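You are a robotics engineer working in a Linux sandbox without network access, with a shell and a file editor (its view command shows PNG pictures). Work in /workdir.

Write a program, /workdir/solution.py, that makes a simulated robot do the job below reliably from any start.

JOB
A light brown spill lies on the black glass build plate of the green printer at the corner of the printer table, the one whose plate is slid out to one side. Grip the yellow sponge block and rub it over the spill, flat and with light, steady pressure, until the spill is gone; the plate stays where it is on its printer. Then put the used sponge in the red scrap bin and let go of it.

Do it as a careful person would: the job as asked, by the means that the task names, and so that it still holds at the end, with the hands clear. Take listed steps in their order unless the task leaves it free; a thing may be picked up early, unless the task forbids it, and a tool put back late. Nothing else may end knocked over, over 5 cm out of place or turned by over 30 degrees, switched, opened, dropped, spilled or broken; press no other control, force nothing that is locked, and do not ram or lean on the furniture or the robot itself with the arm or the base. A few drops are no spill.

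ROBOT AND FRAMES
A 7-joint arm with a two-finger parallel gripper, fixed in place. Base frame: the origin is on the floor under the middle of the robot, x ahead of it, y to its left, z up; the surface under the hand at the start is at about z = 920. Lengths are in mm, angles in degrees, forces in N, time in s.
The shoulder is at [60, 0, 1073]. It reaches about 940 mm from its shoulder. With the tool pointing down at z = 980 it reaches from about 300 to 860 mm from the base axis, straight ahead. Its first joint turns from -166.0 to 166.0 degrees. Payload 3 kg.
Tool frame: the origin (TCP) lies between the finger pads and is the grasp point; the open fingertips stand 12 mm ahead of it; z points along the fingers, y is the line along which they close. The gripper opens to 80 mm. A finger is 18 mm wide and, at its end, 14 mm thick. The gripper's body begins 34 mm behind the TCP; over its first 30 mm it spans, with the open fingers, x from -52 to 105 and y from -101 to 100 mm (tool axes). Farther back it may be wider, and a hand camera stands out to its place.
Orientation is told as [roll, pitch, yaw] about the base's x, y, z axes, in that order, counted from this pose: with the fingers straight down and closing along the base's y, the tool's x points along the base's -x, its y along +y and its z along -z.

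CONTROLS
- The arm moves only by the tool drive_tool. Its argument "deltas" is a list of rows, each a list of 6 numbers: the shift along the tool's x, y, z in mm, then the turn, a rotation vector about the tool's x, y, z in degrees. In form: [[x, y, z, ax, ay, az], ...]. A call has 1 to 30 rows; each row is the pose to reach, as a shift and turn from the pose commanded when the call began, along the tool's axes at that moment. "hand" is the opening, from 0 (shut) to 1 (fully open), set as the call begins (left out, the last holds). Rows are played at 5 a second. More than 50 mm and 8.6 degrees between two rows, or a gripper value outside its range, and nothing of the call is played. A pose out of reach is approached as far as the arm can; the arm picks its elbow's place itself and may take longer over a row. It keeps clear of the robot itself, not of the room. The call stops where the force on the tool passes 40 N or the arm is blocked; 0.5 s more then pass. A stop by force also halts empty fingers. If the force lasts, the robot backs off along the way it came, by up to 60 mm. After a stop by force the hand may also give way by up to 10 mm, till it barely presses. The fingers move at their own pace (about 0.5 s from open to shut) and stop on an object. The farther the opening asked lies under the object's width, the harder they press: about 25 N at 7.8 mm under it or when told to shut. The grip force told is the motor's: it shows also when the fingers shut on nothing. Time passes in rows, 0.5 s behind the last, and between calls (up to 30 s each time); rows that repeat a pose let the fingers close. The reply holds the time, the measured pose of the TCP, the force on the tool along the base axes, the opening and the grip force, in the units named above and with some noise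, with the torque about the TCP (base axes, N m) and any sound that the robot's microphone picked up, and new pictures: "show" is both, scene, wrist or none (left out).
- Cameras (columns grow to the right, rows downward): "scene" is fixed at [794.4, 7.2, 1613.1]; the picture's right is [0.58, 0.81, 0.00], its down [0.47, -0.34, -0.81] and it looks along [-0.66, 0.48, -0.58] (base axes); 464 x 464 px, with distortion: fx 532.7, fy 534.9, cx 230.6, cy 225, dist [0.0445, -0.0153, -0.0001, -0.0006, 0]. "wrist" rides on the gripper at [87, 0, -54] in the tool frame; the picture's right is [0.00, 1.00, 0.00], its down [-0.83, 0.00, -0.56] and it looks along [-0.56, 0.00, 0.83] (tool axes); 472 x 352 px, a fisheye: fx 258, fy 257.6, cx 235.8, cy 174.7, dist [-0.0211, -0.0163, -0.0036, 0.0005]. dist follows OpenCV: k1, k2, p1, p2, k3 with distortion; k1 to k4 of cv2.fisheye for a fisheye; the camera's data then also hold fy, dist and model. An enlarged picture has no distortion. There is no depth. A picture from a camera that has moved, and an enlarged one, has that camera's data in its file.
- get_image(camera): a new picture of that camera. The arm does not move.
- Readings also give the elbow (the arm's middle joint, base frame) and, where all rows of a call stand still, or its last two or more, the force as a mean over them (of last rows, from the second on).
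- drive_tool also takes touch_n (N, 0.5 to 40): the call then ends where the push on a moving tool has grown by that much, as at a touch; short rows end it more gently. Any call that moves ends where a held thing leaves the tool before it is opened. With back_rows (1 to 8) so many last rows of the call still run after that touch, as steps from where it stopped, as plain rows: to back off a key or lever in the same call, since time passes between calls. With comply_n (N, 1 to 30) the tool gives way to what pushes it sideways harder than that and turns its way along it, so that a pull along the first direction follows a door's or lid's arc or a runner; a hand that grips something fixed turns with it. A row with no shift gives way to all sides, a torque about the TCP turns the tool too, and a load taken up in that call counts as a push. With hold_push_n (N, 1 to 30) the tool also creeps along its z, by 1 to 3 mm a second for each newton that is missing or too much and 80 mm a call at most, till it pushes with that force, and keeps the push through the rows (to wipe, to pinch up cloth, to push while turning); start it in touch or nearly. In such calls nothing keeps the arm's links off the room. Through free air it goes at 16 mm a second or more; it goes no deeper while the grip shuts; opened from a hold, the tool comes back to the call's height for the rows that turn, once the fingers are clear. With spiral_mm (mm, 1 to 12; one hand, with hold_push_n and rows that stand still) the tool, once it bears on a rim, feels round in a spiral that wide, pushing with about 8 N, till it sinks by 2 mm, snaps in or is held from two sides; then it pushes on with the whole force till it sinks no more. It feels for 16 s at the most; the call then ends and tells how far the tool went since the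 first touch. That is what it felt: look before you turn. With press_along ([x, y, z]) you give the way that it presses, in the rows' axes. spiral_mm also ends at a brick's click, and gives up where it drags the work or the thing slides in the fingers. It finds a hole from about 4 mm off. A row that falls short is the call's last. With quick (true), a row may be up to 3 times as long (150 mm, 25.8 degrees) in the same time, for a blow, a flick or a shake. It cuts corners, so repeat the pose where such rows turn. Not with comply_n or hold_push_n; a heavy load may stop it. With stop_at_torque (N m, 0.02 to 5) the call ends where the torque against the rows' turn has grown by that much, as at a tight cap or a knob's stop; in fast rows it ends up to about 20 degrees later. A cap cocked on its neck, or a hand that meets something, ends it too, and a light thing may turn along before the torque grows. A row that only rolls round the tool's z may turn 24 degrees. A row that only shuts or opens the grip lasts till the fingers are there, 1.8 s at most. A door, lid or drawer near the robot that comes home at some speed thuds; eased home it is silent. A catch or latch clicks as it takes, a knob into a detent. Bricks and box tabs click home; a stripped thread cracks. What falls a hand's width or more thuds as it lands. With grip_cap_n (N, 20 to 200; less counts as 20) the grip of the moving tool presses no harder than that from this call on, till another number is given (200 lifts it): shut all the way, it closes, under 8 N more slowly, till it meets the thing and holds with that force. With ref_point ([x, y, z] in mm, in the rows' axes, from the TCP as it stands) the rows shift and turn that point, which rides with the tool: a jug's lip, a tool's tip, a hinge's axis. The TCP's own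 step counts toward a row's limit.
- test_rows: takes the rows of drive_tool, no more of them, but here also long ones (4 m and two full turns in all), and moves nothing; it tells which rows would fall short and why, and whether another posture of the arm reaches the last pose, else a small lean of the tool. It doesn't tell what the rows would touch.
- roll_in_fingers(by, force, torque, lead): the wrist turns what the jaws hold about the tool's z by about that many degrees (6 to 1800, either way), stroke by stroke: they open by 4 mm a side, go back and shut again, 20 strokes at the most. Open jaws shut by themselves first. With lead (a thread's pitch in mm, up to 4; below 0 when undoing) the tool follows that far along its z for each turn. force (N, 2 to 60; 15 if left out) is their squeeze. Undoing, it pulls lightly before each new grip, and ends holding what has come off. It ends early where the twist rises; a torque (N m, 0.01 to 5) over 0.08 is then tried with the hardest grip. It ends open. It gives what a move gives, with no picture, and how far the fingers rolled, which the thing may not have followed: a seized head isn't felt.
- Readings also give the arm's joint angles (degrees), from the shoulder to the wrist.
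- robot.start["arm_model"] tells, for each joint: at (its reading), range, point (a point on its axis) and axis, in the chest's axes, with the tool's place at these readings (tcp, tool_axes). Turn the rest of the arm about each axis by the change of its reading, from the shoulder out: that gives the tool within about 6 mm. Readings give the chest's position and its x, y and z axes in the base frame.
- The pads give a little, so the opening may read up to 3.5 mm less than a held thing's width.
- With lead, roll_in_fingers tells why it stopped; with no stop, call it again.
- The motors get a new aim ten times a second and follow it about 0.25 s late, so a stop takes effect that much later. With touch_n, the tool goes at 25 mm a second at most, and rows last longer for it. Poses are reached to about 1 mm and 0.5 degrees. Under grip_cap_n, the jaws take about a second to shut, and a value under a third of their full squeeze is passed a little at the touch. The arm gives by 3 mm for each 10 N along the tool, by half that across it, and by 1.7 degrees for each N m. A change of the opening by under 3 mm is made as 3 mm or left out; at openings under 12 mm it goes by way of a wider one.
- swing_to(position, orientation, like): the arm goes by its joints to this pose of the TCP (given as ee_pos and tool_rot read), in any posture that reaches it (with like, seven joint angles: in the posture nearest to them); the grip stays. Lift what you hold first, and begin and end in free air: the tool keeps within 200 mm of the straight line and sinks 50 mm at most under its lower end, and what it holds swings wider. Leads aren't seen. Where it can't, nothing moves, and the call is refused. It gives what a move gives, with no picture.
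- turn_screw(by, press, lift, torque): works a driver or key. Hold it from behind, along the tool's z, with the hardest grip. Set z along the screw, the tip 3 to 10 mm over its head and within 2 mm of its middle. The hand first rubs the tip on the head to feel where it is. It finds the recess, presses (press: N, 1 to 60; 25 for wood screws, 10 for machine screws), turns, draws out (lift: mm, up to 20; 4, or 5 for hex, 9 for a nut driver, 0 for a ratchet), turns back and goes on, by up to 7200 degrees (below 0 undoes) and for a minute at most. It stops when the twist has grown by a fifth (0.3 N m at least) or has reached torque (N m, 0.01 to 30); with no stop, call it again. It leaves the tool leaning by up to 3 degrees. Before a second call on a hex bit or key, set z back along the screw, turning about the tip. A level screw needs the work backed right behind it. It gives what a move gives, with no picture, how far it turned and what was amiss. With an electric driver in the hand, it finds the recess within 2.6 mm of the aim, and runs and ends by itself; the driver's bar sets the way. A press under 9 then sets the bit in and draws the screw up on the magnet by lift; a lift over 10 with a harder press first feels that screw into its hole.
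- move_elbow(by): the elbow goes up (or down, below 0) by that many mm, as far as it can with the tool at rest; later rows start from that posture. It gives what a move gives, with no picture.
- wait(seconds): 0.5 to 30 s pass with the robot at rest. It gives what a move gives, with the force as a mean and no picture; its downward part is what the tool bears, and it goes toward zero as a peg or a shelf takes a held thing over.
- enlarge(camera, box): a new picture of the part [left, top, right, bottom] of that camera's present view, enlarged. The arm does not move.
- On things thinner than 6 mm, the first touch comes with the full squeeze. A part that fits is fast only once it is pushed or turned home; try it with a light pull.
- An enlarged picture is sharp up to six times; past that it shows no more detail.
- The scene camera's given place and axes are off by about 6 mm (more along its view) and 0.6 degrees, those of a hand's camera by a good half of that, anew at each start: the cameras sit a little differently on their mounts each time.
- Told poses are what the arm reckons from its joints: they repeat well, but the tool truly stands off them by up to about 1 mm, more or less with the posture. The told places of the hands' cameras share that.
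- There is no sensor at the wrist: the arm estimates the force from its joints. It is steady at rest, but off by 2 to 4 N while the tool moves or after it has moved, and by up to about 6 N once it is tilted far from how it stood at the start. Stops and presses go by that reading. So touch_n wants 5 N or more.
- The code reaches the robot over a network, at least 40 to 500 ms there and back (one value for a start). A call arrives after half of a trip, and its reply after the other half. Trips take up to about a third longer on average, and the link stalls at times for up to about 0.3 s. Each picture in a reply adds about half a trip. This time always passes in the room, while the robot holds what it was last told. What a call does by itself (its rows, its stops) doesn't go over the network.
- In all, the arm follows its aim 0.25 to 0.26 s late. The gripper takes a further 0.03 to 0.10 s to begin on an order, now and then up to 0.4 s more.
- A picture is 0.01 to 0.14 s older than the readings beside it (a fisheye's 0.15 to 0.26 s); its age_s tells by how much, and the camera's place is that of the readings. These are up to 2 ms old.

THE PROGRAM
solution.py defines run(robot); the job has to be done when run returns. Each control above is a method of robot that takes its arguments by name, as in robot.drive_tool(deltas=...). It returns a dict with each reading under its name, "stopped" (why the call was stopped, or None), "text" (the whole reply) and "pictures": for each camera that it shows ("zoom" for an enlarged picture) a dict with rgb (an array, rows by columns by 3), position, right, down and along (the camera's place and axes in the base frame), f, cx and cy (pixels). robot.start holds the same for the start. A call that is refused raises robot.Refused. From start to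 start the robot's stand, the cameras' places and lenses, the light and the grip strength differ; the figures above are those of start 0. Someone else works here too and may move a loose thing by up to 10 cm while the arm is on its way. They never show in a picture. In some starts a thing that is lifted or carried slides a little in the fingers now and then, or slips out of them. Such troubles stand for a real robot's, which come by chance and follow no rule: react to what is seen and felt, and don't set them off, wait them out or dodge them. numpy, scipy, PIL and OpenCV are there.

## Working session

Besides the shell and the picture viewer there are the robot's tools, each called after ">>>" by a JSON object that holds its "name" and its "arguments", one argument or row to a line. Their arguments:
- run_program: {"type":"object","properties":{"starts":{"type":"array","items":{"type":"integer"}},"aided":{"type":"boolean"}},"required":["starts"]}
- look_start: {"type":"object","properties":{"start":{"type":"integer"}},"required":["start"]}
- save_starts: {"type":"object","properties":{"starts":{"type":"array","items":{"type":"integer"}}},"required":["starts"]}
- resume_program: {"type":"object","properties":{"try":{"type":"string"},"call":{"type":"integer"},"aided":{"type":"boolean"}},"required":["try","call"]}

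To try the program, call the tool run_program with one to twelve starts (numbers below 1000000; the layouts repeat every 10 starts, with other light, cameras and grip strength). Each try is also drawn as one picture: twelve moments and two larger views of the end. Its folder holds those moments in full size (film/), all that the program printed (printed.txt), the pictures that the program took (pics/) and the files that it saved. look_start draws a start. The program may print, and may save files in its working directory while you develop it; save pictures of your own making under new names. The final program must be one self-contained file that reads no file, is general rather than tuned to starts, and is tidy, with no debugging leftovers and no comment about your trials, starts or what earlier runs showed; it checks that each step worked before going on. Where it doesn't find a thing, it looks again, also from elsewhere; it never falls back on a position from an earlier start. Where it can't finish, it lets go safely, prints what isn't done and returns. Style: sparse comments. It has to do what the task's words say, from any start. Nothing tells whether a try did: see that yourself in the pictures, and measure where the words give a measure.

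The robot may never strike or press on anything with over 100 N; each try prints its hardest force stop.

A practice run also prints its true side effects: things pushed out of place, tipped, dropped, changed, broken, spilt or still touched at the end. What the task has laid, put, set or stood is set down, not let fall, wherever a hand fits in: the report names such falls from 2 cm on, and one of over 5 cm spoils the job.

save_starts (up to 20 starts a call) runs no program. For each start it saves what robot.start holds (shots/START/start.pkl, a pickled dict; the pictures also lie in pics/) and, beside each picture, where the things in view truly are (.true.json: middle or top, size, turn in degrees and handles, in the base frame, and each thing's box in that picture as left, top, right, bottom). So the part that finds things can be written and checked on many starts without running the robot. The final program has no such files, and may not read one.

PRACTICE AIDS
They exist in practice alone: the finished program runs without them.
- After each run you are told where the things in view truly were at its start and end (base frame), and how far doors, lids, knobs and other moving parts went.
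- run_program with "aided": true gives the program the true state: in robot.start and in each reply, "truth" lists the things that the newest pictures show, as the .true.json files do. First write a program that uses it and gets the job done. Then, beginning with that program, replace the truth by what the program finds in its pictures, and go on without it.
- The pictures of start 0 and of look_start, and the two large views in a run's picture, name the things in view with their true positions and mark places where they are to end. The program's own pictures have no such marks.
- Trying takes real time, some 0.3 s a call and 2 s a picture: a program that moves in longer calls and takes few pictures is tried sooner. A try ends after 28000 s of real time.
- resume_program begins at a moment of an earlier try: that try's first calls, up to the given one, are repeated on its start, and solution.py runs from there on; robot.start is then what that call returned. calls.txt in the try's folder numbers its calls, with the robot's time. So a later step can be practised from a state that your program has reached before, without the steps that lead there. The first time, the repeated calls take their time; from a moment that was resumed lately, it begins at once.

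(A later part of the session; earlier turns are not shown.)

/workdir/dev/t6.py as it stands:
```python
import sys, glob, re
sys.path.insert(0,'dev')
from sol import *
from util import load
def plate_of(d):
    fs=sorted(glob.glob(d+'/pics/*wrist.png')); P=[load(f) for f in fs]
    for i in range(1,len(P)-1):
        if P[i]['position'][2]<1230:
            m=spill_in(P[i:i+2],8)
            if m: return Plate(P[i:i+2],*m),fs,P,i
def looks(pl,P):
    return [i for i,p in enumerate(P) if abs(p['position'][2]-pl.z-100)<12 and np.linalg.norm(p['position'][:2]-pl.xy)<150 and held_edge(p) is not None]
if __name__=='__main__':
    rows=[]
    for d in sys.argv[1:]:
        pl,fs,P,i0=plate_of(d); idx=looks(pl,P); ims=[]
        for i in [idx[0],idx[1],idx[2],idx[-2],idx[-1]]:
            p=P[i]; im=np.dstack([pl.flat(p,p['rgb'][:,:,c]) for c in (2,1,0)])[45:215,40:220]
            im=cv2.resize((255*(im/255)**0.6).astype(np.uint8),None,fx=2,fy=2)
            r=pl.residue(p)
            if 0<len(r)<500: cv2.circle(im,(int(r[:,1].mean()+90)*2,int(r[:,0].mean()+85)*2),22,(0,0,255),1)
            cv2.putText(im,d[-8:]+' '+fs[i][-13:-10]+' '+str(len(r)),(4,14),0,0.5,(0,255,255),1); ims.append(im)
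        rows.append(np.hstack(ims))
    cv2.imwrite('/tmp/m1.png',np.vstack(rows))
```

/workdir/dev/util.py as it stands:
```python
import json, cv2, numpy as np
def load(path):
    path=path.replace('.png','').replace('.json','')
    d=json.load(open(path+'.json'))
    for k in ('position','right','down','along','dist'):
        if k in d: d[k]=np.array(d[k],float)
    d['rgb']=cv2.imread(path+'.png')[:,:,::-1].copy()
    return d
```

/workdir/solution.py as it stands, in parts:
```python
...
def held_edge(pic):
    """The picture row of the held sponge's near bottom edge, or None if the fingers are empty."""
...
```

>>> {"name": "run_program", "arguments": {
  "starts": [200,311,422,533,644,755,866,977,1088,1199,52003,730016]
}}

```text
start 200: the program ran to its end; ended at 202 s after 91 calls; force stops 0; side effects: none; picture: runs/033_start200/film.png
truly, at the start (base frame, mm): sponge middle [60.0, 890.0, 934.0]; scrap bin top [100.0, 460.0, 924.0], turned 0.0 degrees; scrap bin middle [100.0, 460.0, 955.0], turned 0.0 degrees; filament tangle middle [101.0, 455.0, 931.0], turned 47.0 degrees
truly, at the end (base frame, mm): sponge middle [102.0, 479.0, 953.0]; scrap bin top [100.0, 460.0, 924.0], turned 0.0 degrees; scrap bin middle [100.0, 460.0, 955.0], turned 0.0 degrees; filament tangle middle [102.0, 455.0, 931.0], turned 46.0 degrees; curved visor middle [-133.0, 628.0, 1010.0], turned -4.0 degrees; microfibre cloth middle [92.0, 703.0, 921.0], its own corners [[-1.0, 593.0, 921.0], [196.0, 608.0, 921.0], [182.0, 806.0, 921.0], [-15.0, 791.0, 921.0]], 100% lying open; headband middle [-130.0, 669.0, 926.0], turned -4.0 degrees; memory stick middle [497.0, 547.0, 977.0], turned -125.0 degrees; bed glue dauber middle [-70.0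, 850.0, 972.0], turned 0.0 degrees
truly, parts that move: printer one feed wheel turns from 0 (shut) to 360 (open) degrees: -0 at the start, -0 to -0 on the way, -0 at the end; printer one idler lever turns from 0 (shut) to 50 (open) degrees: -0 at the start, -0 to -0 on the way, -0 at the end; printer one bed slides from 0 (shut) to 75 (open) mm: 75 at the start, 75 to 75 on the way, 75 at the end; printer one arm slides from 0 (shut) to 62 (open) mm: -0 at the start, -0 to -0 on the way, -0 at the end; printer one lift carriage slides from 0 (shut) to 40 (open) mm: 40 at the start, 40 to 40 on the way, 40 at the end; printer one print button slides from 0 (shut) to 3 (open) mm: -0 at the start, -0 to -0 on the way, -0 at the end; printer one home button slides from 0 (shut) to 3 (open) mm: -0 at the start, -0 to -0 on the way, -0 at the end; printer one heat button slides from 0 (shut) to 3 (open) mm: -0 at the start, -0 to -0 on the way, -0 at the end
The spill is wiped up.
The sponge is in the scrap bin.

start 311: the program ran to its end; ended at 140 s after 85 calls; force stops 0; side effects: none; picture: runs/033_start311/film.png
truly, at the start (base frame, mm): sponge middle [160.0, 840.0, 934.0]; scrap bin top [200.0, 410.0, 924.0], turned 0.0 degrees; curved visor middle [-33.0, 578.0, 1010.0], turned -4.0 degrees; curved visor middle [-208.0, 598.0, 1010.0], turned 3.0 degrees; headband middle [-30.0, 619.0, 926.0], turned -4.0 degrees; scrap bin middle [200.0, 410.0, 955.0], turned 0.0 degrees; filament tangle middle [201.0, 405.0, 931.0], turned 47.0 degrees; bed glue dauber middle [30.0, 800.0, 972.0], turned 0.0 degrees; microfibre cloth middle [192.0, 653.0, 921.0], its own corners [[99.0, 543.0, 921.0], [296.0, 558.0, 921.0], [282.0, 756.0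, 921.0], [85.0, 741.0, 921.0]], 100% lying open; glue dish middle [30.0, 800.0, 926.0], turned 0.0 degrees
truly, at the end (base frame, mm): sponge middle [205.0, 424.0, 953.0]; scrap bin top [200.0, 410.0, 924.0], turned 0.0 degrees; scrap bin middle [200.0, 410.0, 955.0], turned 0.0 degrees; filament tangle middle [201.0, 405.0, 931.0], turned 46.0 degrees; curved visor middle [-33.0, 578.0, 1010.0], turned -4.0 degrees; microfibre cloth middle [192.0, 653.0, 921.0], its own corners [[99.0, 543.0, 921.0], [296.0, 558.0, 921.0], [282.0, 756.0, 921.0], [85.0, 741.0, 921.0]], 100% lying open; headband middle [-30.0, 619.0, 926.0], turned -4.0 degrees; memory stick middle [597.0, 497.0, 977.0], turned -125.0 degrees; bed glue dauber middle [30.0, 800.0, 972.0], turned 0.0 degrees
truly, parts that move: printer one feed wheel turns from 0 (shut) to 360 (open) degrees: -0 at the start, -0 to -0 on the way, -0 at the end; printer one idler lever turns from 0 (shut) to 50 (open) degrees: -0 at the start, -0 to -0 on the way, -0 at the end; printer one arm slides from 0 (shut) to 62 (open) mm: -0 at the start, -0 to -0 on the way, -0 at the end; printer one bed slides from 0 (shut) to 75 (open) mm: 75 at the start, 75 to 75 on the way, 75 at the end; printer one lift carriage slides from 0 (shut) to 40 (open) mm: 40 at the start, 40 to 40 on the way, 40 at the end; printer one print button slides from 0 (shut) to 3 (open) mm: -0 at the start, -0 to -0 on the way, -0 at the end; printer one home button slides from 0 (shut) to 3 (open) mm: -0 at the start, -0 to -0 on the way, -0 at the end; printer one heat button slides from 0 (shut) to 3 (open) mm: -0 at the start, -0 to -0 on the way, -0 at the end
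The spill is wiped up.
The sponge is in the scrap bin.

start 422: the program ran to its end; ended at 171 s after 90 calls; force stops 0; side effects: none; picture: runs/033_start422/film.png
truly, at the start (base frame, mm): sponge middle [110.0, 840.0, 934.0]; scrap bin top [150.0, 410.0, 924.0], turned 0.0 degrees; scrap bin middle [150.0, 410.0, 955.0], turned 0.0 degrees; filament tangle middle [151.0, 405.0, 931.0], turned 47.0 degrees; curved visor middle [-83.0, 578.0, 1010.0], turned -4.0 degrees; microfibre cloth middle [142.0, 653.0, 921.0], its own corners [[49.0, 543.0, 921.0], [246.0, 558.0, 921.0], [232.0, 756.0, 921.0], [35.0, 741.0, 921.0]], 100% lying open; headband middle [-80.0, 619.0, 926.0], turned -4.0 degrees; curved visor middle [-258.0, 598.0, 1010.0], turned 3.0 degrees; bed glue dauber middle [-20.0, 800.0, 972.0], turned 0.0 degrees
truly, at the end (base frame, mm): sponge middle [156.0, 426.0, 953.0]; scrap bin top [150.0, 410.0, 924.0], turned 0.0 degrees; scrap bin middle [150.0, 410.0, 955.0], turned 0.0 degrees; filament tangle middle [152.0, 405.0, 931.0], turned 46.0 degrees; curved visor middle [-83.0, 578.0, 1010.0], turned -4.0 degrees; microfibre cloth middle [142.0, 653.0, 921.0], its own corners [[49.0, 543.0, 921.0], [246.0, 558.0, 921.0], [232.0, 756.0, 921.0], [35.0, 741.0, 921.0]], 100% lying open; headband middle [-80.0, 619.0, 926.0], turned -4.0 degrees; memory stick middle [547.0, 497.0, 977.0], turned -125.0 degrees; bed glue dauber middle [-20.0, 800.0, 972.0], turned 0.0 degrees
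truly, parts that move: printer one feed wheel turns from 0 (shut) to 360 (open) degrees: -0 at the start, -0 to -0 on the way, -0 at the end; printer one idler lever turns from 0 (shut) to 50 (open) degrees: -0 at the start, -0 to -0 on the way, -0 at the end; printer one arm slides from 0 (shut) to 62 (open) mm: -0 at the start, -0 to -0 on the way, -0 at the end; printer one bed slides from 0 (shut) to 75 (open) mm: 75 at the start, 75 to 75 on the way, 75 at the end; printer one lift carriage slides from 0 (shut) to 40 (open) mm: 40 at the start, 40 to 40 on the way, 40 at the end; printer one print button slides from 0 (shut) to 3 (open) mm: -0 at the start, -0 to -0 on the way, -0 at the end; printer one home button slides from 0 (shut) to 3 (open) mm: -0 at the start, -0 to -0 on the way, -0 at the end; printer one heat button slides from 0 (shut) to 3 (open) mm: -0 at the start, -0 to -0 on the way, -0 at the end
The spill is wiped up.
The sponge is in the scrap bin.

start 533: the program ran to its end; ended at 162 s after 101 calls; force stops 0; side effects: none; picture: runs/033_start533/film.png
truly, at the start (base frame, mm): sponge middle [60.0, 890.0, 934.0]; scrap bin top [100.0, 460.0, 924.0], turned 0.0 degrees; scrap bin middle [100.0, 460.0, 955.0], turned 0.0 degrees; filament tangle middle [101.0, 455.0, 931.0], turned 47.0 degrees; curved visor middle [-133.0, 628.0, 1010.0], turned -4.0 degrees; microfibre cloth middle [92.0, 703.0, 921.0], its own corners [[-1.0, 593.0, 921.0], [196.0, 608.0, 921.0], [182.0, 806.0, 921.0], [-15.0, 791.0, 921.0]], 100% lying open; headband middle [-130.0, 669.0, 926.0], turned -4.0 degrees
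truly, at the end (base frame, mm): sponge middle [100.0, 472.0, 953.0]; scrap bin top [100.0, 460.0, 924.0], turned 0.0 degrees; scrap bin middle [100.0, 460.0, 955.0], turned 0.0 degrees; filament tangle middle [102.0, 456.0, 931.0], turned 46.0 degrees; curved visor middle [-133.0, 628.0, 1010.0], turned -4.0 degrees; microfibre cloth middle [92.0, 703.0, 921.0], its own corners [[-1.0, 593.0, 921.0], [196.0, 608.0, 921.0], [182.0, 806.0, 921.0], [-15.0, 791.0, 921.0]], 100% lying open; headband middle [-130.0, 669.0, 926.0], turned -4.0 degrees; memory stick middle [497.0, 547.0, 977.0], turned -125.0 degrees; bed glue dauber middle [-70.0, 850.0, 972.0], turned 0.0 degrees
truly, parts that move: printer one feed wheel turns from 0 (shut) to 360 (open) degrees: -0 at the start, -0 to -0 on the way, -0 at the end; printer one idler lever turns from 0 (shut) to 50 (open) degrees: -0 at the start, -0 to -0 on the way, -0 at the end; printer one bed slides from 0 (shut) to 75 (open) mm: 75 at the start, 75 to 75 on the way, 75 at the end; printer one arm slides from 0 (shut) to 62 (open) mm: -0 at the start, -0 to -0 on the way, -0 at the end; printer one lift carriage slides from 0 (shut) to 40 (open) mm: 40 at the start, 40 to 40 on the way, 40 at the end; printer one print button slides from 0 (shut) to 3 (open) mm: -0 at the start, -0 to -0 on the way, -0 at the end; printer one home button slides from 0 (shut) to 3 (open) mm: -0 at the start, -0 to -0 on the way, -0 at the end; printer one power switch turns from 0 (shut) to 50 (open) degrees: 50 at the start, 50 to 50 on the way, 50 at the end
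The spill is wiped up.
The sponge is in the scrap bin.

start 644: the program ran to its end; ended at 140 s after 86 calls; force stops 0; side effects: none; picture: runs/033_start644/film.png
truly, at the start (base frame, mm): sponge middle [160.0, 840.0, 934.0]; scrap bin top [200.0, 410.0, 924.0], turned 0.0 degrees; scrap bin middle [200.0, 410.0, 955.0], turned 0.0 degrees; filament tangle middle [201.0, 405.0, 931.0], turned 47.0 degrees
truly, at the end (base frame, mm): sponge middle [206.0, 430.0, 953.0]; scrap bin top [200.0, 410.0, 924.0], turned 0.0 degrees; scrap bin middle [200.0, 410.0, 955.0], turned 0.0 degrees; filament tangle middle [202.0, 405.0, 931.0], turned 46.0 degrees; curved visor middle [-33.0, 578.0, 1010.0], turned -4.0 degrees; microfibre cloth middle [192.0, 653.0, 921.0], its own corners [[99.0, 543.0, 921.0], [296.0, 558.0, 921.0], [282.0, 756.0, 921.0], [85.0, 741.0, 921.0]], 100% lying open; headband middle [-30.0, 619.0, 926.0], turned -4.0 degrees; memory stick middle [597.0, 497.0, 977.0], turned -125.0 degrees; bed glue dauber middle [30.0, 800.0, 972.0], turned 0.0 degrees
truly, parts that move: printer one feed wheel turns from 0 (shut) to 360 (open) degrees: -0 at the start, -0 to -0 on the way, -0 at the end; printer one idler lever turns from 0 (shut) to 50 (open) degrees: -0 at the start, -0 to -0 on the way, -0 at the end; printer one arm slides from 0 (shut) to 62 (open) mm: -0 at the start, -0 to -0 on the way, -0 at the end; printer one bed slides from 0 (shut) to 75 (open) mm: 75 at the start, 75 to 75 on the way, 75 at the end; printer one lift carriage slides from 0 (shut) to 40 (open) mm: 40 at the start, 40 to 40 on the way, 40 at the end; printer one print button slides from 0 (shut) to 3 (open) mm: -0 at the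 start, -0 to -0 on the way, -0 at the end; printer one home button slides from 0 (shut) to 3 (open) mm: -0 at the start, -0 to -0 on the way, -0 at the end; printer one heat button slides from 0 (shut) to 3 (open) mm: -0 at the start, -0 to -0 on the way, -0 at the end
The spill is wiped up.
The sponge is in the scrap bin.

start 755: the program ran to its end; ended at 139 s after 83 calls; force stops 0; side effects: none; picture: runs/033_start755/film.png
truly, at the start (base frame, mm): sponge middle [110.0, 840.0, 934.0]; scrap bin top [150.0, 410.0, 924.0], turned 0.0 degrees; curved visor middle [-83.0, 578.0, 1010.0], turned -4.0 degrees; scrap bin middle [150.0, 410.0, 955.0], turned 0.0 degrees; filament tangle middle [151.0, 405.0, 931.0], turned 47.0 degrees; headband middle [-80.0, 619.0, 926.0], turned -4.0 degrees; curved visor middle [-258.0, 598.0, 1010.0], turned 3.0 degrees; microfibre cloth middle [142.0, 653.0, 921.0], its own corners [[49.0, 543.0, 921.0], [246.0, 558.0, 921.0], [232.0, 756.0, 921.0], [35.0, 741.0, 921.0]], 100% lying open
truly, at the end (base frame, mm): sponge middle [150.0, 422.0, 953.0]; scrap bin top [150.0, 410.0, 924.0], turned 0.0 degrees; scrap bin middle [150.0, 410.0, 955.0], turned 0.0 degrees; filament tangle middle [151.0, 405.0, 931.0], turned 46.0 degrees; curved visor middle [-83.0, 578.0, 1010.0], turned -4.0 degrees; microfibre cloth middle [142.0, 653.0, 921.0], its own corners [[49.0, 543.0, 921.0], [246.0, 558.0, 921.0], [232.0, 756.0, 921.0], [35.0, 741.0, 921.0]], 100% lying open; headband middle [-80.0, 619.0, 926.0], turned -4.0 degrees; memory stick middle [547.0, 497.0, 977.0], turned -125.0 degrees; bed glue dauber middle [-20.0, 800.0, 972.0], turned 0.0 degrees
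truly, parts that move: printer one feed wheel turns from 0 (shut) to 360 (open) degrees: -0 at the start, -0 to -0 on the way, -0 at the end; printer one arm slides from 0 (shut) to 62 (open) mm: -0 at the start, -0 to -0 on the way, -0 at the end; printer one bed slides from 0 (shut) to 75 (open) mm: 75 at the start, 75 to 75 on the way, 75 at the end; printer one lift carriage slides from 0 (shut) to 40 (open) mm: 40 at the start, 40 to 40 on the way, 40 at the end; printer one print button slides from 0 (shut) to 3 (open) mm: -0 at the start, -0 to -0 on the way, -0 at the end; printer one home button slides from 0 (shut) to 3 (open) mm: -0 at the start, -0 to -0 on the way, -0 at the end; printer one heat button slides from 0 (shut) to 3 (open) mm: -0 at the start, -0 to -0 on the way, -0 at the end; printer one power switch turns from 0 (shut) to 50 (open) degrees: 50 at the start, 50 to 50 on the way, 50 at the end
The spill is wiped up.
The sponge is in the scrap bin.

start 866: the program ran to its end; ended at 174 s after 93 calls; force stops 0; side effects: none; picture: runs/033_start866/film.png
truly, at the start (base frame, mm): sponge middle [60.0, 890.0, 934.0]; scrap bin top [100.0, 460.0, 924.0], turned 0.0 degrees; filament spool middle [725.0, 379.0, 1280.0], turned 145.0 degrees; printer one arm middle [716.0, 406.0, 1105.0], slid to -0.0 (shut 0.0, open 62.0); printer one lift carriage middle [744.0, 407.0, 1106.0], slid to 40.0 (shut 0.0, open 40.0); glass build plate middle [586.0, 452.0, 988.0], turned -125.0 degrees; printer one bed middle [586.0, 452.0, 981.0], slid to 75.0 (shut 0.0, open 75.0); printer one feed wheel middle [606.0, 530.0, 1108.0], turned to -0.0 degrees (shut 0.0, open 360.0); printer one idler lever middle [624.0,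 532.0, 1130.0], turned to -0.0 degrees (shut 0.0, open 50.0); memory stick middle [497.0, 547.0, 977.0], turned -125.0 degrees; printer one power switch middle [813.0, 348.0, 973.0], turned to 50.0 degrees (shut 0.0, open 50.0); printer one print button middle [528.0, 575.0, 960.0], slid to -0.0 (shut 0.0, open 3.0)
truly, at the end (base frame, mm): sponge middle [104.0, 475.0, 953.0]; scrap bin top [100.0, 460.0, 924.0], turned 0.0 degrees; scrap bin middle [100.0, 460.0, 955.0], turned 0.0 degrees; filament tangle middle [103.0, 455.0, 931.0], turned 45.0 degrees; curved visor middle [-133.0, 628.0, 1010.0], turned -4.0 degrees; microfibre cloth middle [92.0, 703.0, 921.0], its own corners [[-1.0, 593.0, 921.0], [196.0, 608.0, 921.0], [182.0, 806.0, 921.0], [-15.0, 791.0, 921.0]], 100% lying open; headband middle [-130.0, 669.0, 926.0], turned -4.0 degrees; memory stick middle [497.0, 547.0, 977.0], turned -125.0 degrees; bed glue dauber middle [-70.0, 850.0, 972.0], turned 0.0 degrees
truly, parts that move: printer one arm slides from 0 (shut) to 62 (open) mm: -0 at the start, -0 to -0 on the way, -0 at the end; printer one lift carriage slides from 0 (shut) to 40 (open) mm: 40 at the start, 40 to 40 on the way, 40 at the end; printer one bed slides from 0 (shut) to 75 (open) mm: 75 at the start, 75 to 75 on the way, 75 at the end; printer one feed wheel turns from 0 (shut) to 360 (open) degrees: -0 at the start, -0 to -0 on the way, -0 at the end; printer one idler lever turns from 0 (shut) to 50 (open) degrees: -0 at the start, -0 to -0 on the way, -0 at the end; printer one power switch turns from 0 (shut) to 50 (open) degrees: 50 at the start, 50 to 50 on the way, 50 at the end; printer one print button slides from 0 (shut) to 3 (open) mm: -0 at the start, -0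 to -0 on the way, -0 at the end; printer one home button slides from 0 (shut) to 3 (open) mm: -0 at the start, -0 to -0 on the way, -0 at the end
The spill is wiped up.
The sponge is in the scrap bin.

start 977: the program ran to its end; ended at 216 s after 103 calls; force stops 0; side effects: none; picture: runs/033_start977/film.png
truly, at the start (base frame, mm): sponge middle [160.0, 840.0, 934.0]; scrap bin top [200.0, 410.0, 924.0], turned 0.0 degrees; scrap bin middle [200.0, 410.0, 955.0], turned 0.0 degrees; filament tangle middle [201.0, 405.0, 931.0], turned 47.0 degrees; curved visor middle [-33.0, 578.0, 1010.0], turned -4.0 degrees; microfibre cloth middle [192.0, 653.0, 921.0], its own corners [[99.0, 543.0, 921.0], [296.0, 558.0, 921.0], [282.0, 756.0, 921.0], [85.0, 741.0, 921.0]], 100% lying open; headband middle [-30.0, 619.0, 926.0], turned -4.0 degrees; bed glue dauber middle [30.0, 800.0, 972.0], turned 0.0 degrees
truly, at the end (base frame, mm): sponge middle [207.0, 430.0, 953.0]; scrap bin top [200.0, 410.0, 924.0], turned 0.0 degrees; scrap bin middle [200.0, 410.0, 955.0], turned 0.0 degrees; filament tangle middle [201.0, 405.0, 931.0], turned 46.0 degrees; curved visor middle [-33.0, 578.0, 1010.0], turned -4.0 degrees; microfibre cloth middle [192.0, 653.0, 921.0], its own corners [[99.0, 543.0, 921.0], [296.0, 558.0, 921.0], [282.0, 756.0, 921.0], [85.0, 741.0, 921.0]], 100% lying open; headband middle [-30.0, 619.0, 926.0], turned -4.0 degrees; memory stick middle [597.0, 497.0, 977.0], turned -125.0 degrees; bed glue dauber middle [30.0, 800.0, 972.0], turned 0.0 degrees
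truly, parts that move: printer one feed wheel turns from 0 (shut) to 360 (open) degrees: -0 at the start, -0 to -0 on the way, -0 at the end; printer one idler lever turns from 0 (shut) to 50 (open) degrees: -0 at the start, -0 to -0 on the way, -0 at the end; printer one arm slides from 0 (shut) to 62 (open) mm: -0 at the start, -0 to -0 on the way, -0 at the end; printer one bed slides from 0 (shut) to 75 (open) mm: 75 at the start, 75 to 75 on the way, 75 at the end; printer one lift carriage slides from 0 (shut) to 40 (open) mm: 40 at the start, 40 to 40 on the way, 40 at the end; printer one print button slides from 0 (shut) to 3 (open) mm: -0 at the start, -0 to -0 on the way, -0 at the end; printer one home button slides from 0 (shut) to 3 (open) mm: -0 at the start, -0 to -0 on the way, -0 at the end; printer one heat button slides from 0 (shut) to 3 (open) mm: -0 at the start, -0 to -0 on the way, -0 at the end
The spill is wiped up.
The sponge is in the scrap bin.

start 1088: the program ran to its end; ended at 176 s after 86 calls; force stops 0; side effects: none; picture: runs/033_start1088/film.png
truly, at the start (base frame, mm): sponge middle [110.0, 840.0, 934.0]; scrap bin top [150.0, 410.0, 924.0], turned 0.0 degrees; scrap bin middle [150.0, 410.0, 955.0], turned 0.0 degrees; filament tangle middle [151.0, 405.0, 931.0], turned 47.0 degrees; glass build plate middle [636.0, 402.0, 988.0], turned -125.0 degrees; printer one bed middle [636.0, 402.0, 981.0], slid to 75.0 (shut 0.0, open 75.0)
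truly, at the end (base frame, mm): sponge middle [155.0, 424.0, 953.0]; scrap bin top [150.0, 410.0, 924.0], turned 0.0 degrees; scrap bin middle [150.0, 410.0, 955.0], turned 0.0 degrees; filament tangle middle [152.0, 406.0, 931.0], turned 46.0 degrees; curved visor middle [-83.0, 578.0, 1010.0], turned -4.0 degrees; microfibre cloth middle [142.0, 653.0, 921.0], its own corners [[49.0, 543.0, 921.0], [246.0, 558.0, 921.0], [232.0, 756.0, 921.0], [35.0, 741.0, 921.0]], 100% lying open; headband middle [-80.0, 619.0, 926.0], turned -4.0 degrees; memory stick middle [547.0, 497.0, 977.0], turned -125.0 degrees; bed glue dauber middle [-20.0, 800.0, 972.0], turned 0.0 degrees
truly, parts that move: printer one bed slides from 0 (shut) to 75 (open) mm: 75 at the start, 75 to 75 on the way, 75 at the end; printer one feed wheel turns from 0 (shut) to 360 (open) degrees: -0 at the start, -0 to -0 on the way, -0 at the end; printer one idler lever turns from 0 (shut) to 50 (open) degrees: -0 at the start, -0 to -0 on the way, -0 at the end; printer one arm slides from 0 (shut) to 62 (open) mm: -0 at the start, -0 to -0 on the way, -0 at the end; printer one lift carriage slides from 0 (shut) to 40 (open) mm: 40 at the start, 40 to 40 on the way, 40 at the end; printer one print button slides from 0 (shut) to 3 (open) mm: -0 at the start, -0 to -0 on the way, -0 at the end; printer one home button slides from 0 (shut) to 3 (open) mm: -0 at the start, -0 to -0 on the way, -0 at the end; printer one heat button slides from 0 (shut) to 3 (open) mm: -0 at the start, -0 to -0 on the way, -0 at the end
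The spill is wiped up.
The sponge is in the scrap bin.

start 1199: the program ran to its end; ended at 202 s after 108 calls; force stops 0; side effects: none; picture: runs/033_start1199/film.png
truly, at the start (base frame, mm): sponge middle [60.0, 890.0, 934.0]; scrap bin top [100.0, 460.0, 924.0], turned 0.0 degrees; glass build plate middle [586.0, 452.0, 988.0], turned -125.0 degrees; printer one bed middle [586.0, 452.0, 981.0], slid to 75.0 (shut 0.0, open 75.0); printer one feed wheel middle [606.0, 530.0, 1108.0], turned to -0.0 degrees (shut 0.0, open 360.0); memory stick middle [497.0, 547.0, 977.0], turned -125.0 degrees; printer one idler lever middle [624.0, 532.0, 1130.0], turned to -0.0 degrees (shut 0.0, open 50.0); printer one arm middle [716.0, 406.0, 1105.0], slid to -0.0 (shut 0.0, open 62.0); filament spool middle [725.0, 379.0, 1280.0], turned 145.0 degrees; printer one lift carriage middle [744.0, 407.0, 1106.0], slid to 40.0 (shut 0.0, open 40.0); printer one print button middle [528.0, 575.0, 960.0], slid to -0.0 (shut 0.0, open 3.0); scrap bin middle [100.0, 460.0, 955.0], turned 0.0 degrees; filament tangle middle [101.0, 455.0, 931.0], turned 47.0 degrees; printer one home button middle [544.0, 598.0, 960.0], slid to -0.0 (shut 0.0, open 3.0)
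truly, at the end (base frame, mm): sponge middle [103.0, 470.0, 953.0]; scrap bin top [100.0, 460.0, 924.0], turned 0.0 degrees; scrap bin middle [100.0, 460.0, 955.0], turned 0.0 degrees; filament tangle middle [102.0, 456.0, 931.0], turned 46.0 degrees; curved visor middle [-133.0, 628.0, 1010.0], turned -4.0 degrees; microfibre cloth middle [92.0, 703.0, 921.0], its own corners [[-1.0, 593.0, 921.0], [196.0, 608.0, 921.0], [182.0, 806.0, 921.0], [-15.0, 791.0, 921.0]], 100% lying open; headband middle [-130.0, 669.0, 926.0], turned -4.0 degrees; memory stick middle [497.0, 547.0, 977.0], turned -125.0 degrees; bed glue dauber middle [-70.0, 850.0, 972.0], turned 0.0 degrees
truly, parts that move: printer one bed slides from 0 (shut) to 75 (open) mm: 75 at the start, 75 to 75 on the way, 75 at the end; printer one feed wheel turns from 0 (shut) to 360 (open) degrees: -0 at the start, -0 to -0 on the way, -0 at the end; printer one idler lever turns from 0 (shut) to 50 (open) degrees: -0 at the start, -0 to -0 on the way, -0 at the end; printer one arm slides from 0 (shut) to 62 (open) mm: -0 at the start, -0 to -0 on the way, -0 at the end; printer one lift carriage slides from 0 (shut) to 40 (open) mm: 40 at the start, 40 to 40 on the way, 40 at the end; printer one print button slides from 0 (shut) to 3 (open) mm: -0 at the start, -0 to -0 on the way, -0 at the end; printer one home button slides from 0 (shut) to 3 (open) mm: -0 at the start, -0 to -0 on the way, -0 at the end; printer one heat button slides from 0 (shut) to 3 (open) mm: -0 at the start, -0 to -0 on the way, -0 at the end
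The spill is wiped up.
The sponge is in the scrap bin.

start 52003: the program ran to its end; ended at 204 s after 114 calls; force stops 0; side effects: none; picture: runs/033_start52003/film.png
truly, at the start (base frame, mm): sponge middle [60.0, 890.0, 934.0]; scrap bin top [100.0, 460.0, 924.0], turned 0.0 degrees; curved visor middle [-133.0, 628.0, 1010.0], turned -4.0 degrees; curved visor middle [-308.0, 648.0, 1010.0], turned 3.0 degrees; headband middle [-130.0, 669.0, 926.0], turned -4.0 degrees; scrap bin middle [100.0, 460.0, 955.0], turned 0.0 degrees; filament tangle middle [101.0, 455.0, 931.0], turned 47.0 degrees
truly, at the end (base frame, mm): sponge middle [103.0, 469.0, 953.0]; scrap bin top [100.0, 460.0, 924.0], turned 0.0 degrees; scrap bin middle [100.0, 460.0, 955.0], turned 0.0 degrees; filament tangle middle [102.0, 456.0, 931.0], turned 46.0 degrees; curved visor middle [-133.0, 628.0, 1010.0], turned -4.0 degrees; microfibre cloth middle [92.0, 703.0, 921.0], its own corners [[-1.0, 593.0, 921.0], [196.0, 608.0, 921.0], [182.0, 806.0, 921.0], [-15.0, 791.0, 921.0]], 100% lying open; headband middle [-130.0, 669.0, 926.0], turned -4.0 degrees; memory stick middle [497.0, 547.0, 977.0], turned -125.0 degrees; bed glue dauber middle [-70.0, 850.0, 972.0], turned 0.0 degrees
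truly, parts that move: printer one feed wheel turns from 0 (shut) to 360 (open) degrees: -0 at the start, -0 to -0 on the way, -0 at the end; printer one idler lever turns from 0 (shut) to 50 (open) degrees: -0 at the start, -0 to -0 on the way, -0 at the end; printer one bed slides from 0 (shut) to 75 (open) mm: 75 at the start, 75 to 75 on the way, 75 at the end; printer one arm slides from 0 (shut) to 62 (open) mm: -0 at the start, -0 to -0 on the way, -0 at the end; printer one lift carriage slides from 0 (shut) to 40 (open) mm: 40 at the start, 40 to 40 on the way, 40 at the end; printer one print button slides from 0 (shut) to 3 (open) mm: -0 at the start, -0 to -0 on the way, -0 at the end; printer one home button slides from 0 (shut) to 3 (open) mm: -0 at the start, -0 to -0 on the way, -0 at the end; printer one heat button slides from 0 (shut) to 3 (open) mm: -0 at the start, -0 to -0 on the way, -0 at the end
The spill is wiped up.
The sponge is in the scrap bin.

start 730016: the program ran to its end; ended at 173 s after 102 calls; force stops 0; side effects: none; picture: runs/033_start730016/film.png
truly, at the start (base frame, mm): sponge middle [60.0, 890.0, 934.0]; scrap bin top [100.0, 460.0, 924.0], turned 0.0 degrees; curved visor middle [-133.0, 628.0, 1010.0], turned -4.0 degrees; scrap bin middle [100.0, 460.0, 955.0], turned 0.0 degrees; filament tangle middle [101.0, 455.0, 931.0], turned 47.0 degrees; headband middle [-130.0, 669.0, 926.0], turned -4.0 degrees; curved visor middle [-308.0, 648.0, 1010.0], turned 3.0 degrees; microfibre cloth middle [92.0, 703.0, 921.0], its own corners [[-1.0, 593.0, 921.0], [196.0, 608.0, 921.0], [182.0, 806.0, 921.0], [-15.0, 791.0, 921.0]], 100% lying open
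truly, at the end (base frame, mm): sponge middle [101.0, 469.0, 953.0]; scrap bin top [100.0, 460.0, 924.0], turned 0.0 degrees; scrap bin middle [100.0, 460.0, 955.0], turned 0.0 degrees; filament tangle middle [102.0, 456.0, 931.0], turned 46.0 degrees; curved visor middle [-133.0, 628.0, 1010.0], turned -4.0 degrees; microfibre cloth middle [92.0, 703.0, 921.0], its own corners [[-1.0, 593.0, 921.0], [196.0, 608.0, 921.0], [182.0, 806.0, 921.0], [-15.0, 791.0, 921.0]], 100% lying open; headband middle [-130.0, 669.0, 926.0], turned -4.0 degrees; memory stick middle [497.0, 547.0, 977.0], turned -125.0 degrees; bed glue dauber middle [-70.0, 850.0, 972.0], turned 0.0 degrees
truly, parts that move: printer one feed wheel turns from 0 (shut) to 360 (open) degrees: -0 at the start, -0 to -0 on the way, -0 at the end; printer one idler lever turns from 0 (shut) to 50 (open) degrees: -0 at the start, -0 to -0 on the way, -0 at the end; printer one bed slides from 0 (shut) to 75 (open) mm: 75 at the start, 75 to 75 on the way, 75 at the end; printer one arm slides from 0 (shut) to 62 (open) mm: -0 at the start, -0 to -0 on the way, -0 at the end; printer one lift carriage slides from 0 (shut) to 40 (open) mm: 40 at the start, 40 to 40 on the way, 40 at the end; printer one print button slides from 0 (shut) to 3 (open) mm: -0 at the start, -0 to -0 on the way, -0 at the end; printer one home button slides from 0 (shut) to 3 (open) mm: -0 at the start, -0 to -0 on the way, -0 at the end; printer one heat button slides from 0 (shut) to 3 (open) mm: -0 at the start, -0 to -0 on the way, -0 at the end
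The spill is wiped up.
The sponge is in the scrap bin.
```

```bash
cd /workdir; python3 dev/t12.py runs/033_start*; cat dev/t12.py
```

```text
runs/033_start1088 looks 5 residue [15, 16, 0, 0] edges [192, 195, 193, 193, 193]
runs/033_start1199 looks 3 residue [0, 0] edges [190, 191, 190]
runs/033_start200 looks 5 residue [70, 78, 0, 0] edges [214, 214, 214, 214, 214]
runs/033_start311 looks 3 residue [0, 0] edges [210, 212, 212]
runs/033_start422 looks 5 residue [13, 16, 0, 0] edges [208, 207, 209, 207, 208]
runs/033_start52003 looks 5 residue [14, 16, 0, 0] edges [209, 207, 212, 210, 212]
runs/033_start533 looks 3 residue [0, 0] edges [209, 211, 209]
runs/033_start644 looks 3 residue [0, 0] edges [203, 201, 203]
runs/033_start730016 looks 3 residue [0, 0] edges [192, 196, 194]
runs/033_start755 looks 2 residue [0] edges [183, 188]
runs/033_start866 looks 5 residue [91, 102, 0, 0] edges [198, 198, 202, 198, 200]
runs/033_start977 looks 5 residue [50, 52, 0, 0] edges [215, 218, 218, 218, 218]
import sys; sys.path.insert(0,'dev')
from t6 import *
tiles=[]
for d in sys.argv[1:]:
    pl,fs,P,i0=plate_of(d); idx=looks(pl,P); ims=[]
    for i in [idx[0],idx[-2],idx[-1]]:
        p=P[i]; im=np.dstack([pl.flat(p,p['rgb'][:,:,c]) for c in (2,1,0)])[40:230,35:225]
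        im=cv2.resize((255*(im/255)**0.6).astype(np.uint8),None,fx=1.5,fy=1.5)
        cv2.putText(im,d.split('start')[1]+' #'+fs[i][-13:-10],(4,14),0,0.5,(0,255,255),1); ims.append(im)
    tiles.append(np.hstack(ims))
    print(d, 'looks',len(idx),'residue',[len(pl.residue(P[i])) for i in idx[1:]],'edges',[round(held_edge(P[i])) for i in idx])
if len(tiles)%2: tiles.append(0*tiles[0])
cv2.imwrite('/tmp/m1.png',np.vstack([np.hstack(tiles[i:i+2]) for i in range(0,len(tiles),2)]))
```

View /tmp/m1.png

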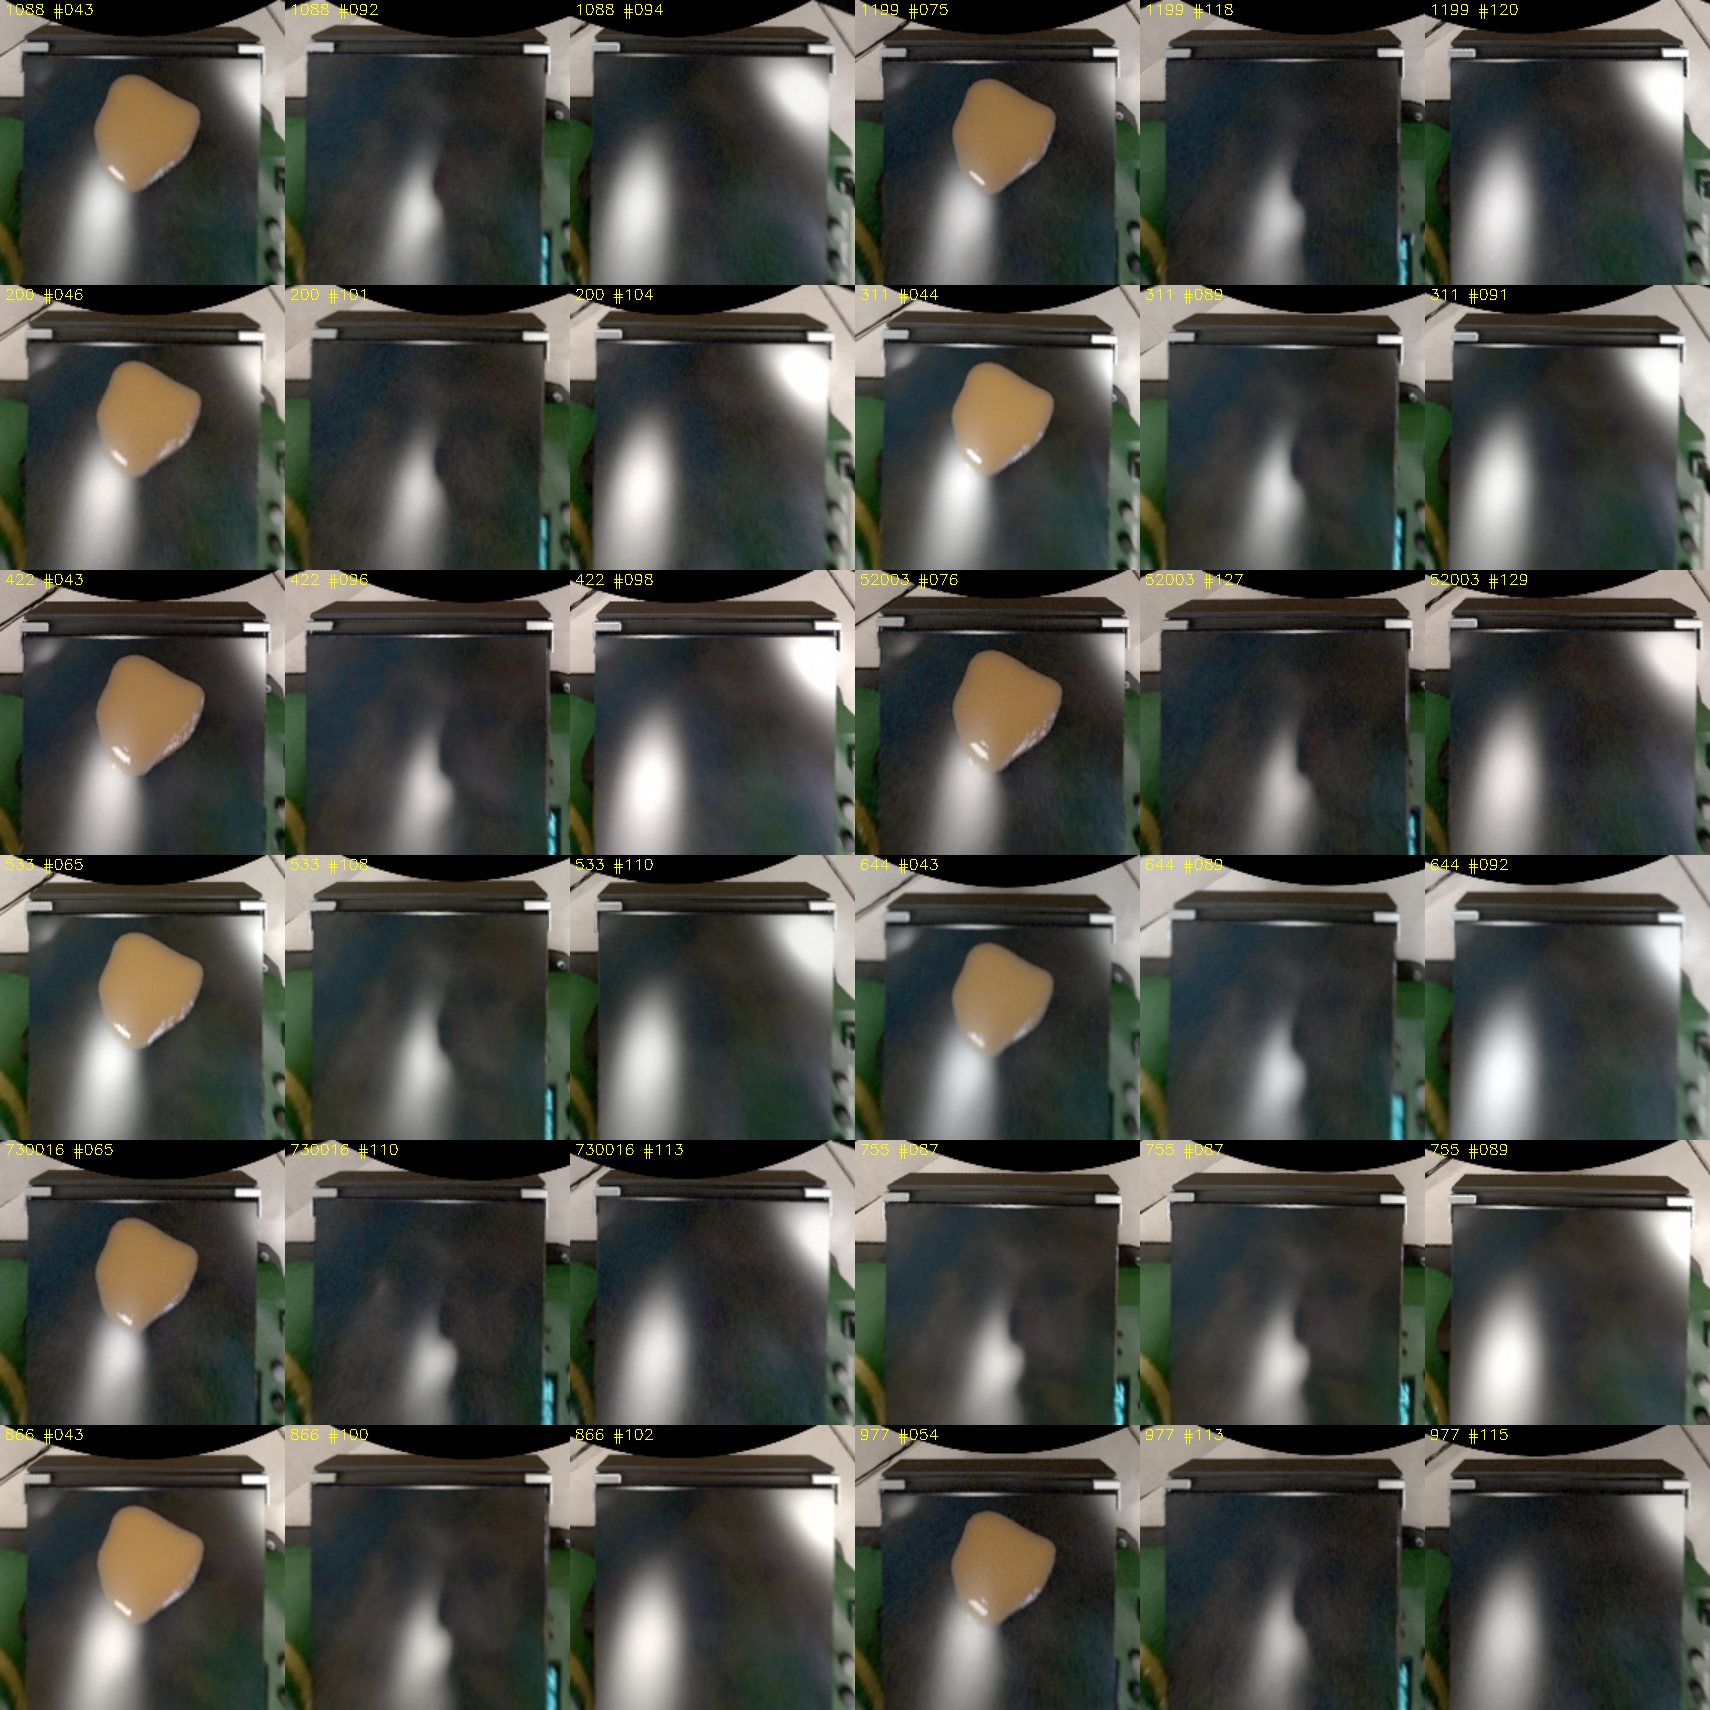

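```bash
cd /workdir; grep -n "def looks" -A8 dev/t6.py; ls runs/033_start755/pics | grep png | tr '\n' ' '; sed -n 30,50p runs/033_start755/calls.txt | cut -c1-150; grep -h -i "stop" runs/033_start*/calls.txt | cut -c1-200 | head
```

```text
11:def looks(pl,P):
12-    return [i for i,p in enumerate(P) if abs(p['position'][2]-pl.z-100)<12 and np.linalg.norm(p['position'][:2]-pl.xy)<150 and held_edge(p) is not None]
13-if __name__=='__main__':
14-    rows=[]
15-    for d in sys.argv[1:]:
16-        pl,fs,P,i0=plate_of(d); idx=looks(pl,P); ims=[]
17-        for i in [idx[0],idx[1],idx[2],idx[-2],idx[-1]]:
18-            p=P[i]; im=np.dstack([pl.flat(p,p['rgb'][:,:,c]) for c in (2,1,0)])[45:215,40:220]
19-            im=cv2.resize((255*(im/255)**0.6).astype(np.uint8),None,fx=2,fy=2)
000_scene.png 000_wrist.png 002_wrist.png 003_scene.png 006_wrist.png 007_scene.png 009_wrist.png 010_scene.png 013_wrist.png 015_wrist.png 018_wrist.png 020_wrist.png 023_wrist.png 031_wrist.png 033_wrist.png 036_wrist.png 038_wrist.png 041_wrist.png 044_wrist.png 047_wrist.png 049_wrist.png 051_wrist.png 054_wrist.png 056_wrist.png 058_wrist.png 060_wrist.png 062_wrist.png 064_wrist.png 066_wrist.png 087_wrist.png 089_wrist.png 090_scene.png 092_wrist.png 100_wrist.png 30 43.8 s drive_tool
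31 43.9 s get_image
32 45.1 s drive_tool
33 45.1 s get_image
34 46.3 s drive_tool
35 47.6 s drive_tool
36 47.7 s get_image
37 52.9 s drive_tool
38 52.9 s get_image
39 54.5 s drive_tool
40 55.5 s drive_tool
41 55.5 s get_image
42 56.3 s drive_tool
43 56.4 s get_image
44 57.1 s drive_tool
45 57.2 s get_image
46 58.0 s drive_tool
47 58.0 s get_image
48 58.8 s drive_tool
49 58.8 s get_image
50 59.6 s drive_tool
```

View /workdir/runs/033_start755/film.png

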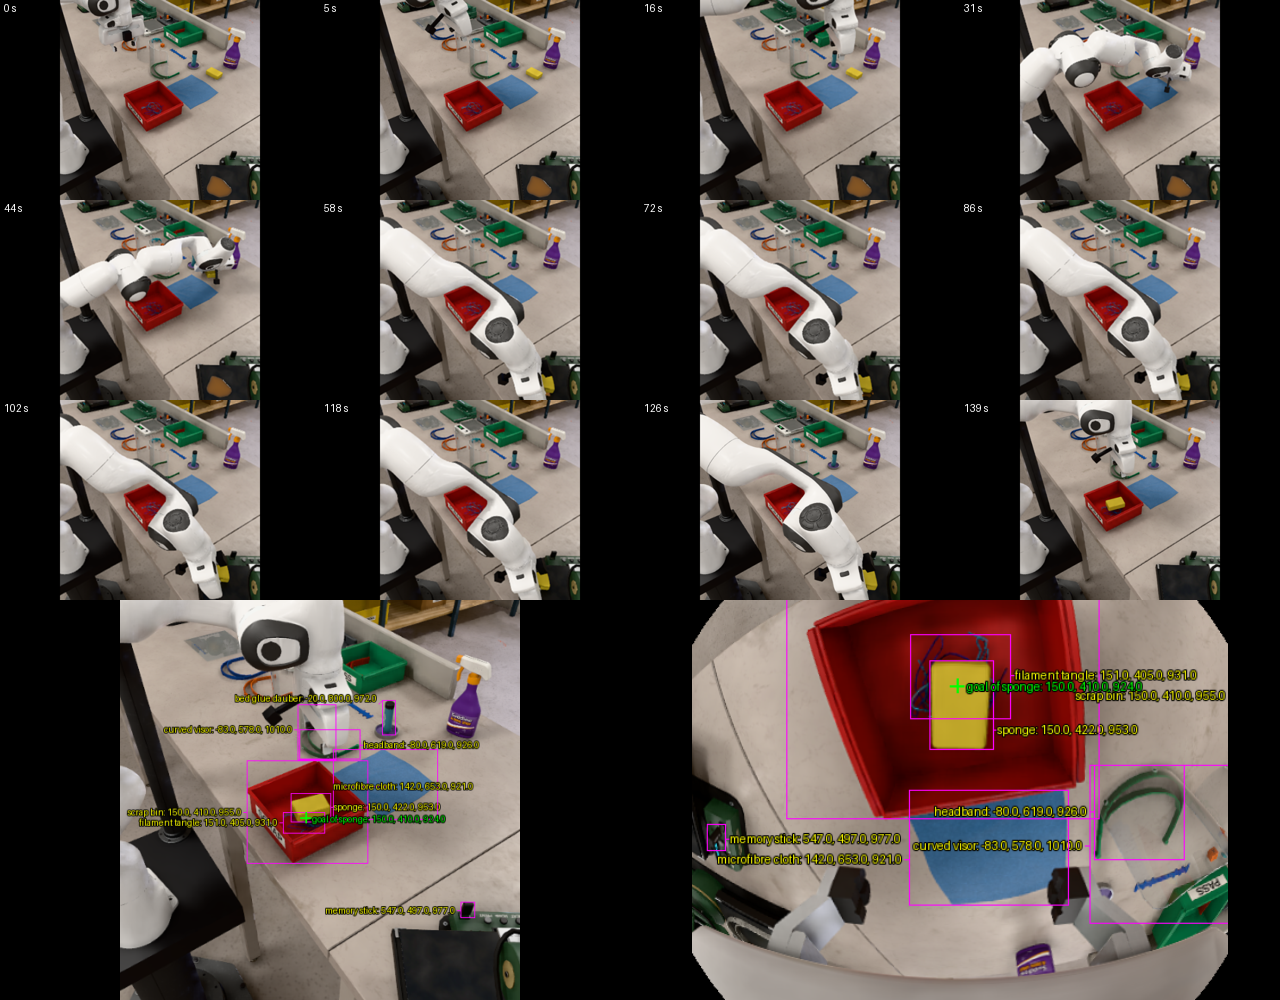

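```bash
cd /workdir; cat > /tmp/a.py <<'E'
import sys; sys.path.insert(0,'dev')
from t6 import *
pl,fs,P,i0=plate_of('runs/033_start755')
for f,p in zip(fs,P):
    if f[-13:-10] in ('041','044','047','087','089'): print(f[-13:], (p['position'][2]-pl.z).round(1), held_edge(p))
E
python3 /tmp/a.py; cp solution.py dev/final_033.py
```

```text
041_wrist.png 91.7 181.825
044_wrist.png 113.5 188.0
047_wrist.png 45.5 186.575
087_wrist.png 108.8 183.05
089_wrist.png 109.6 188.025
```

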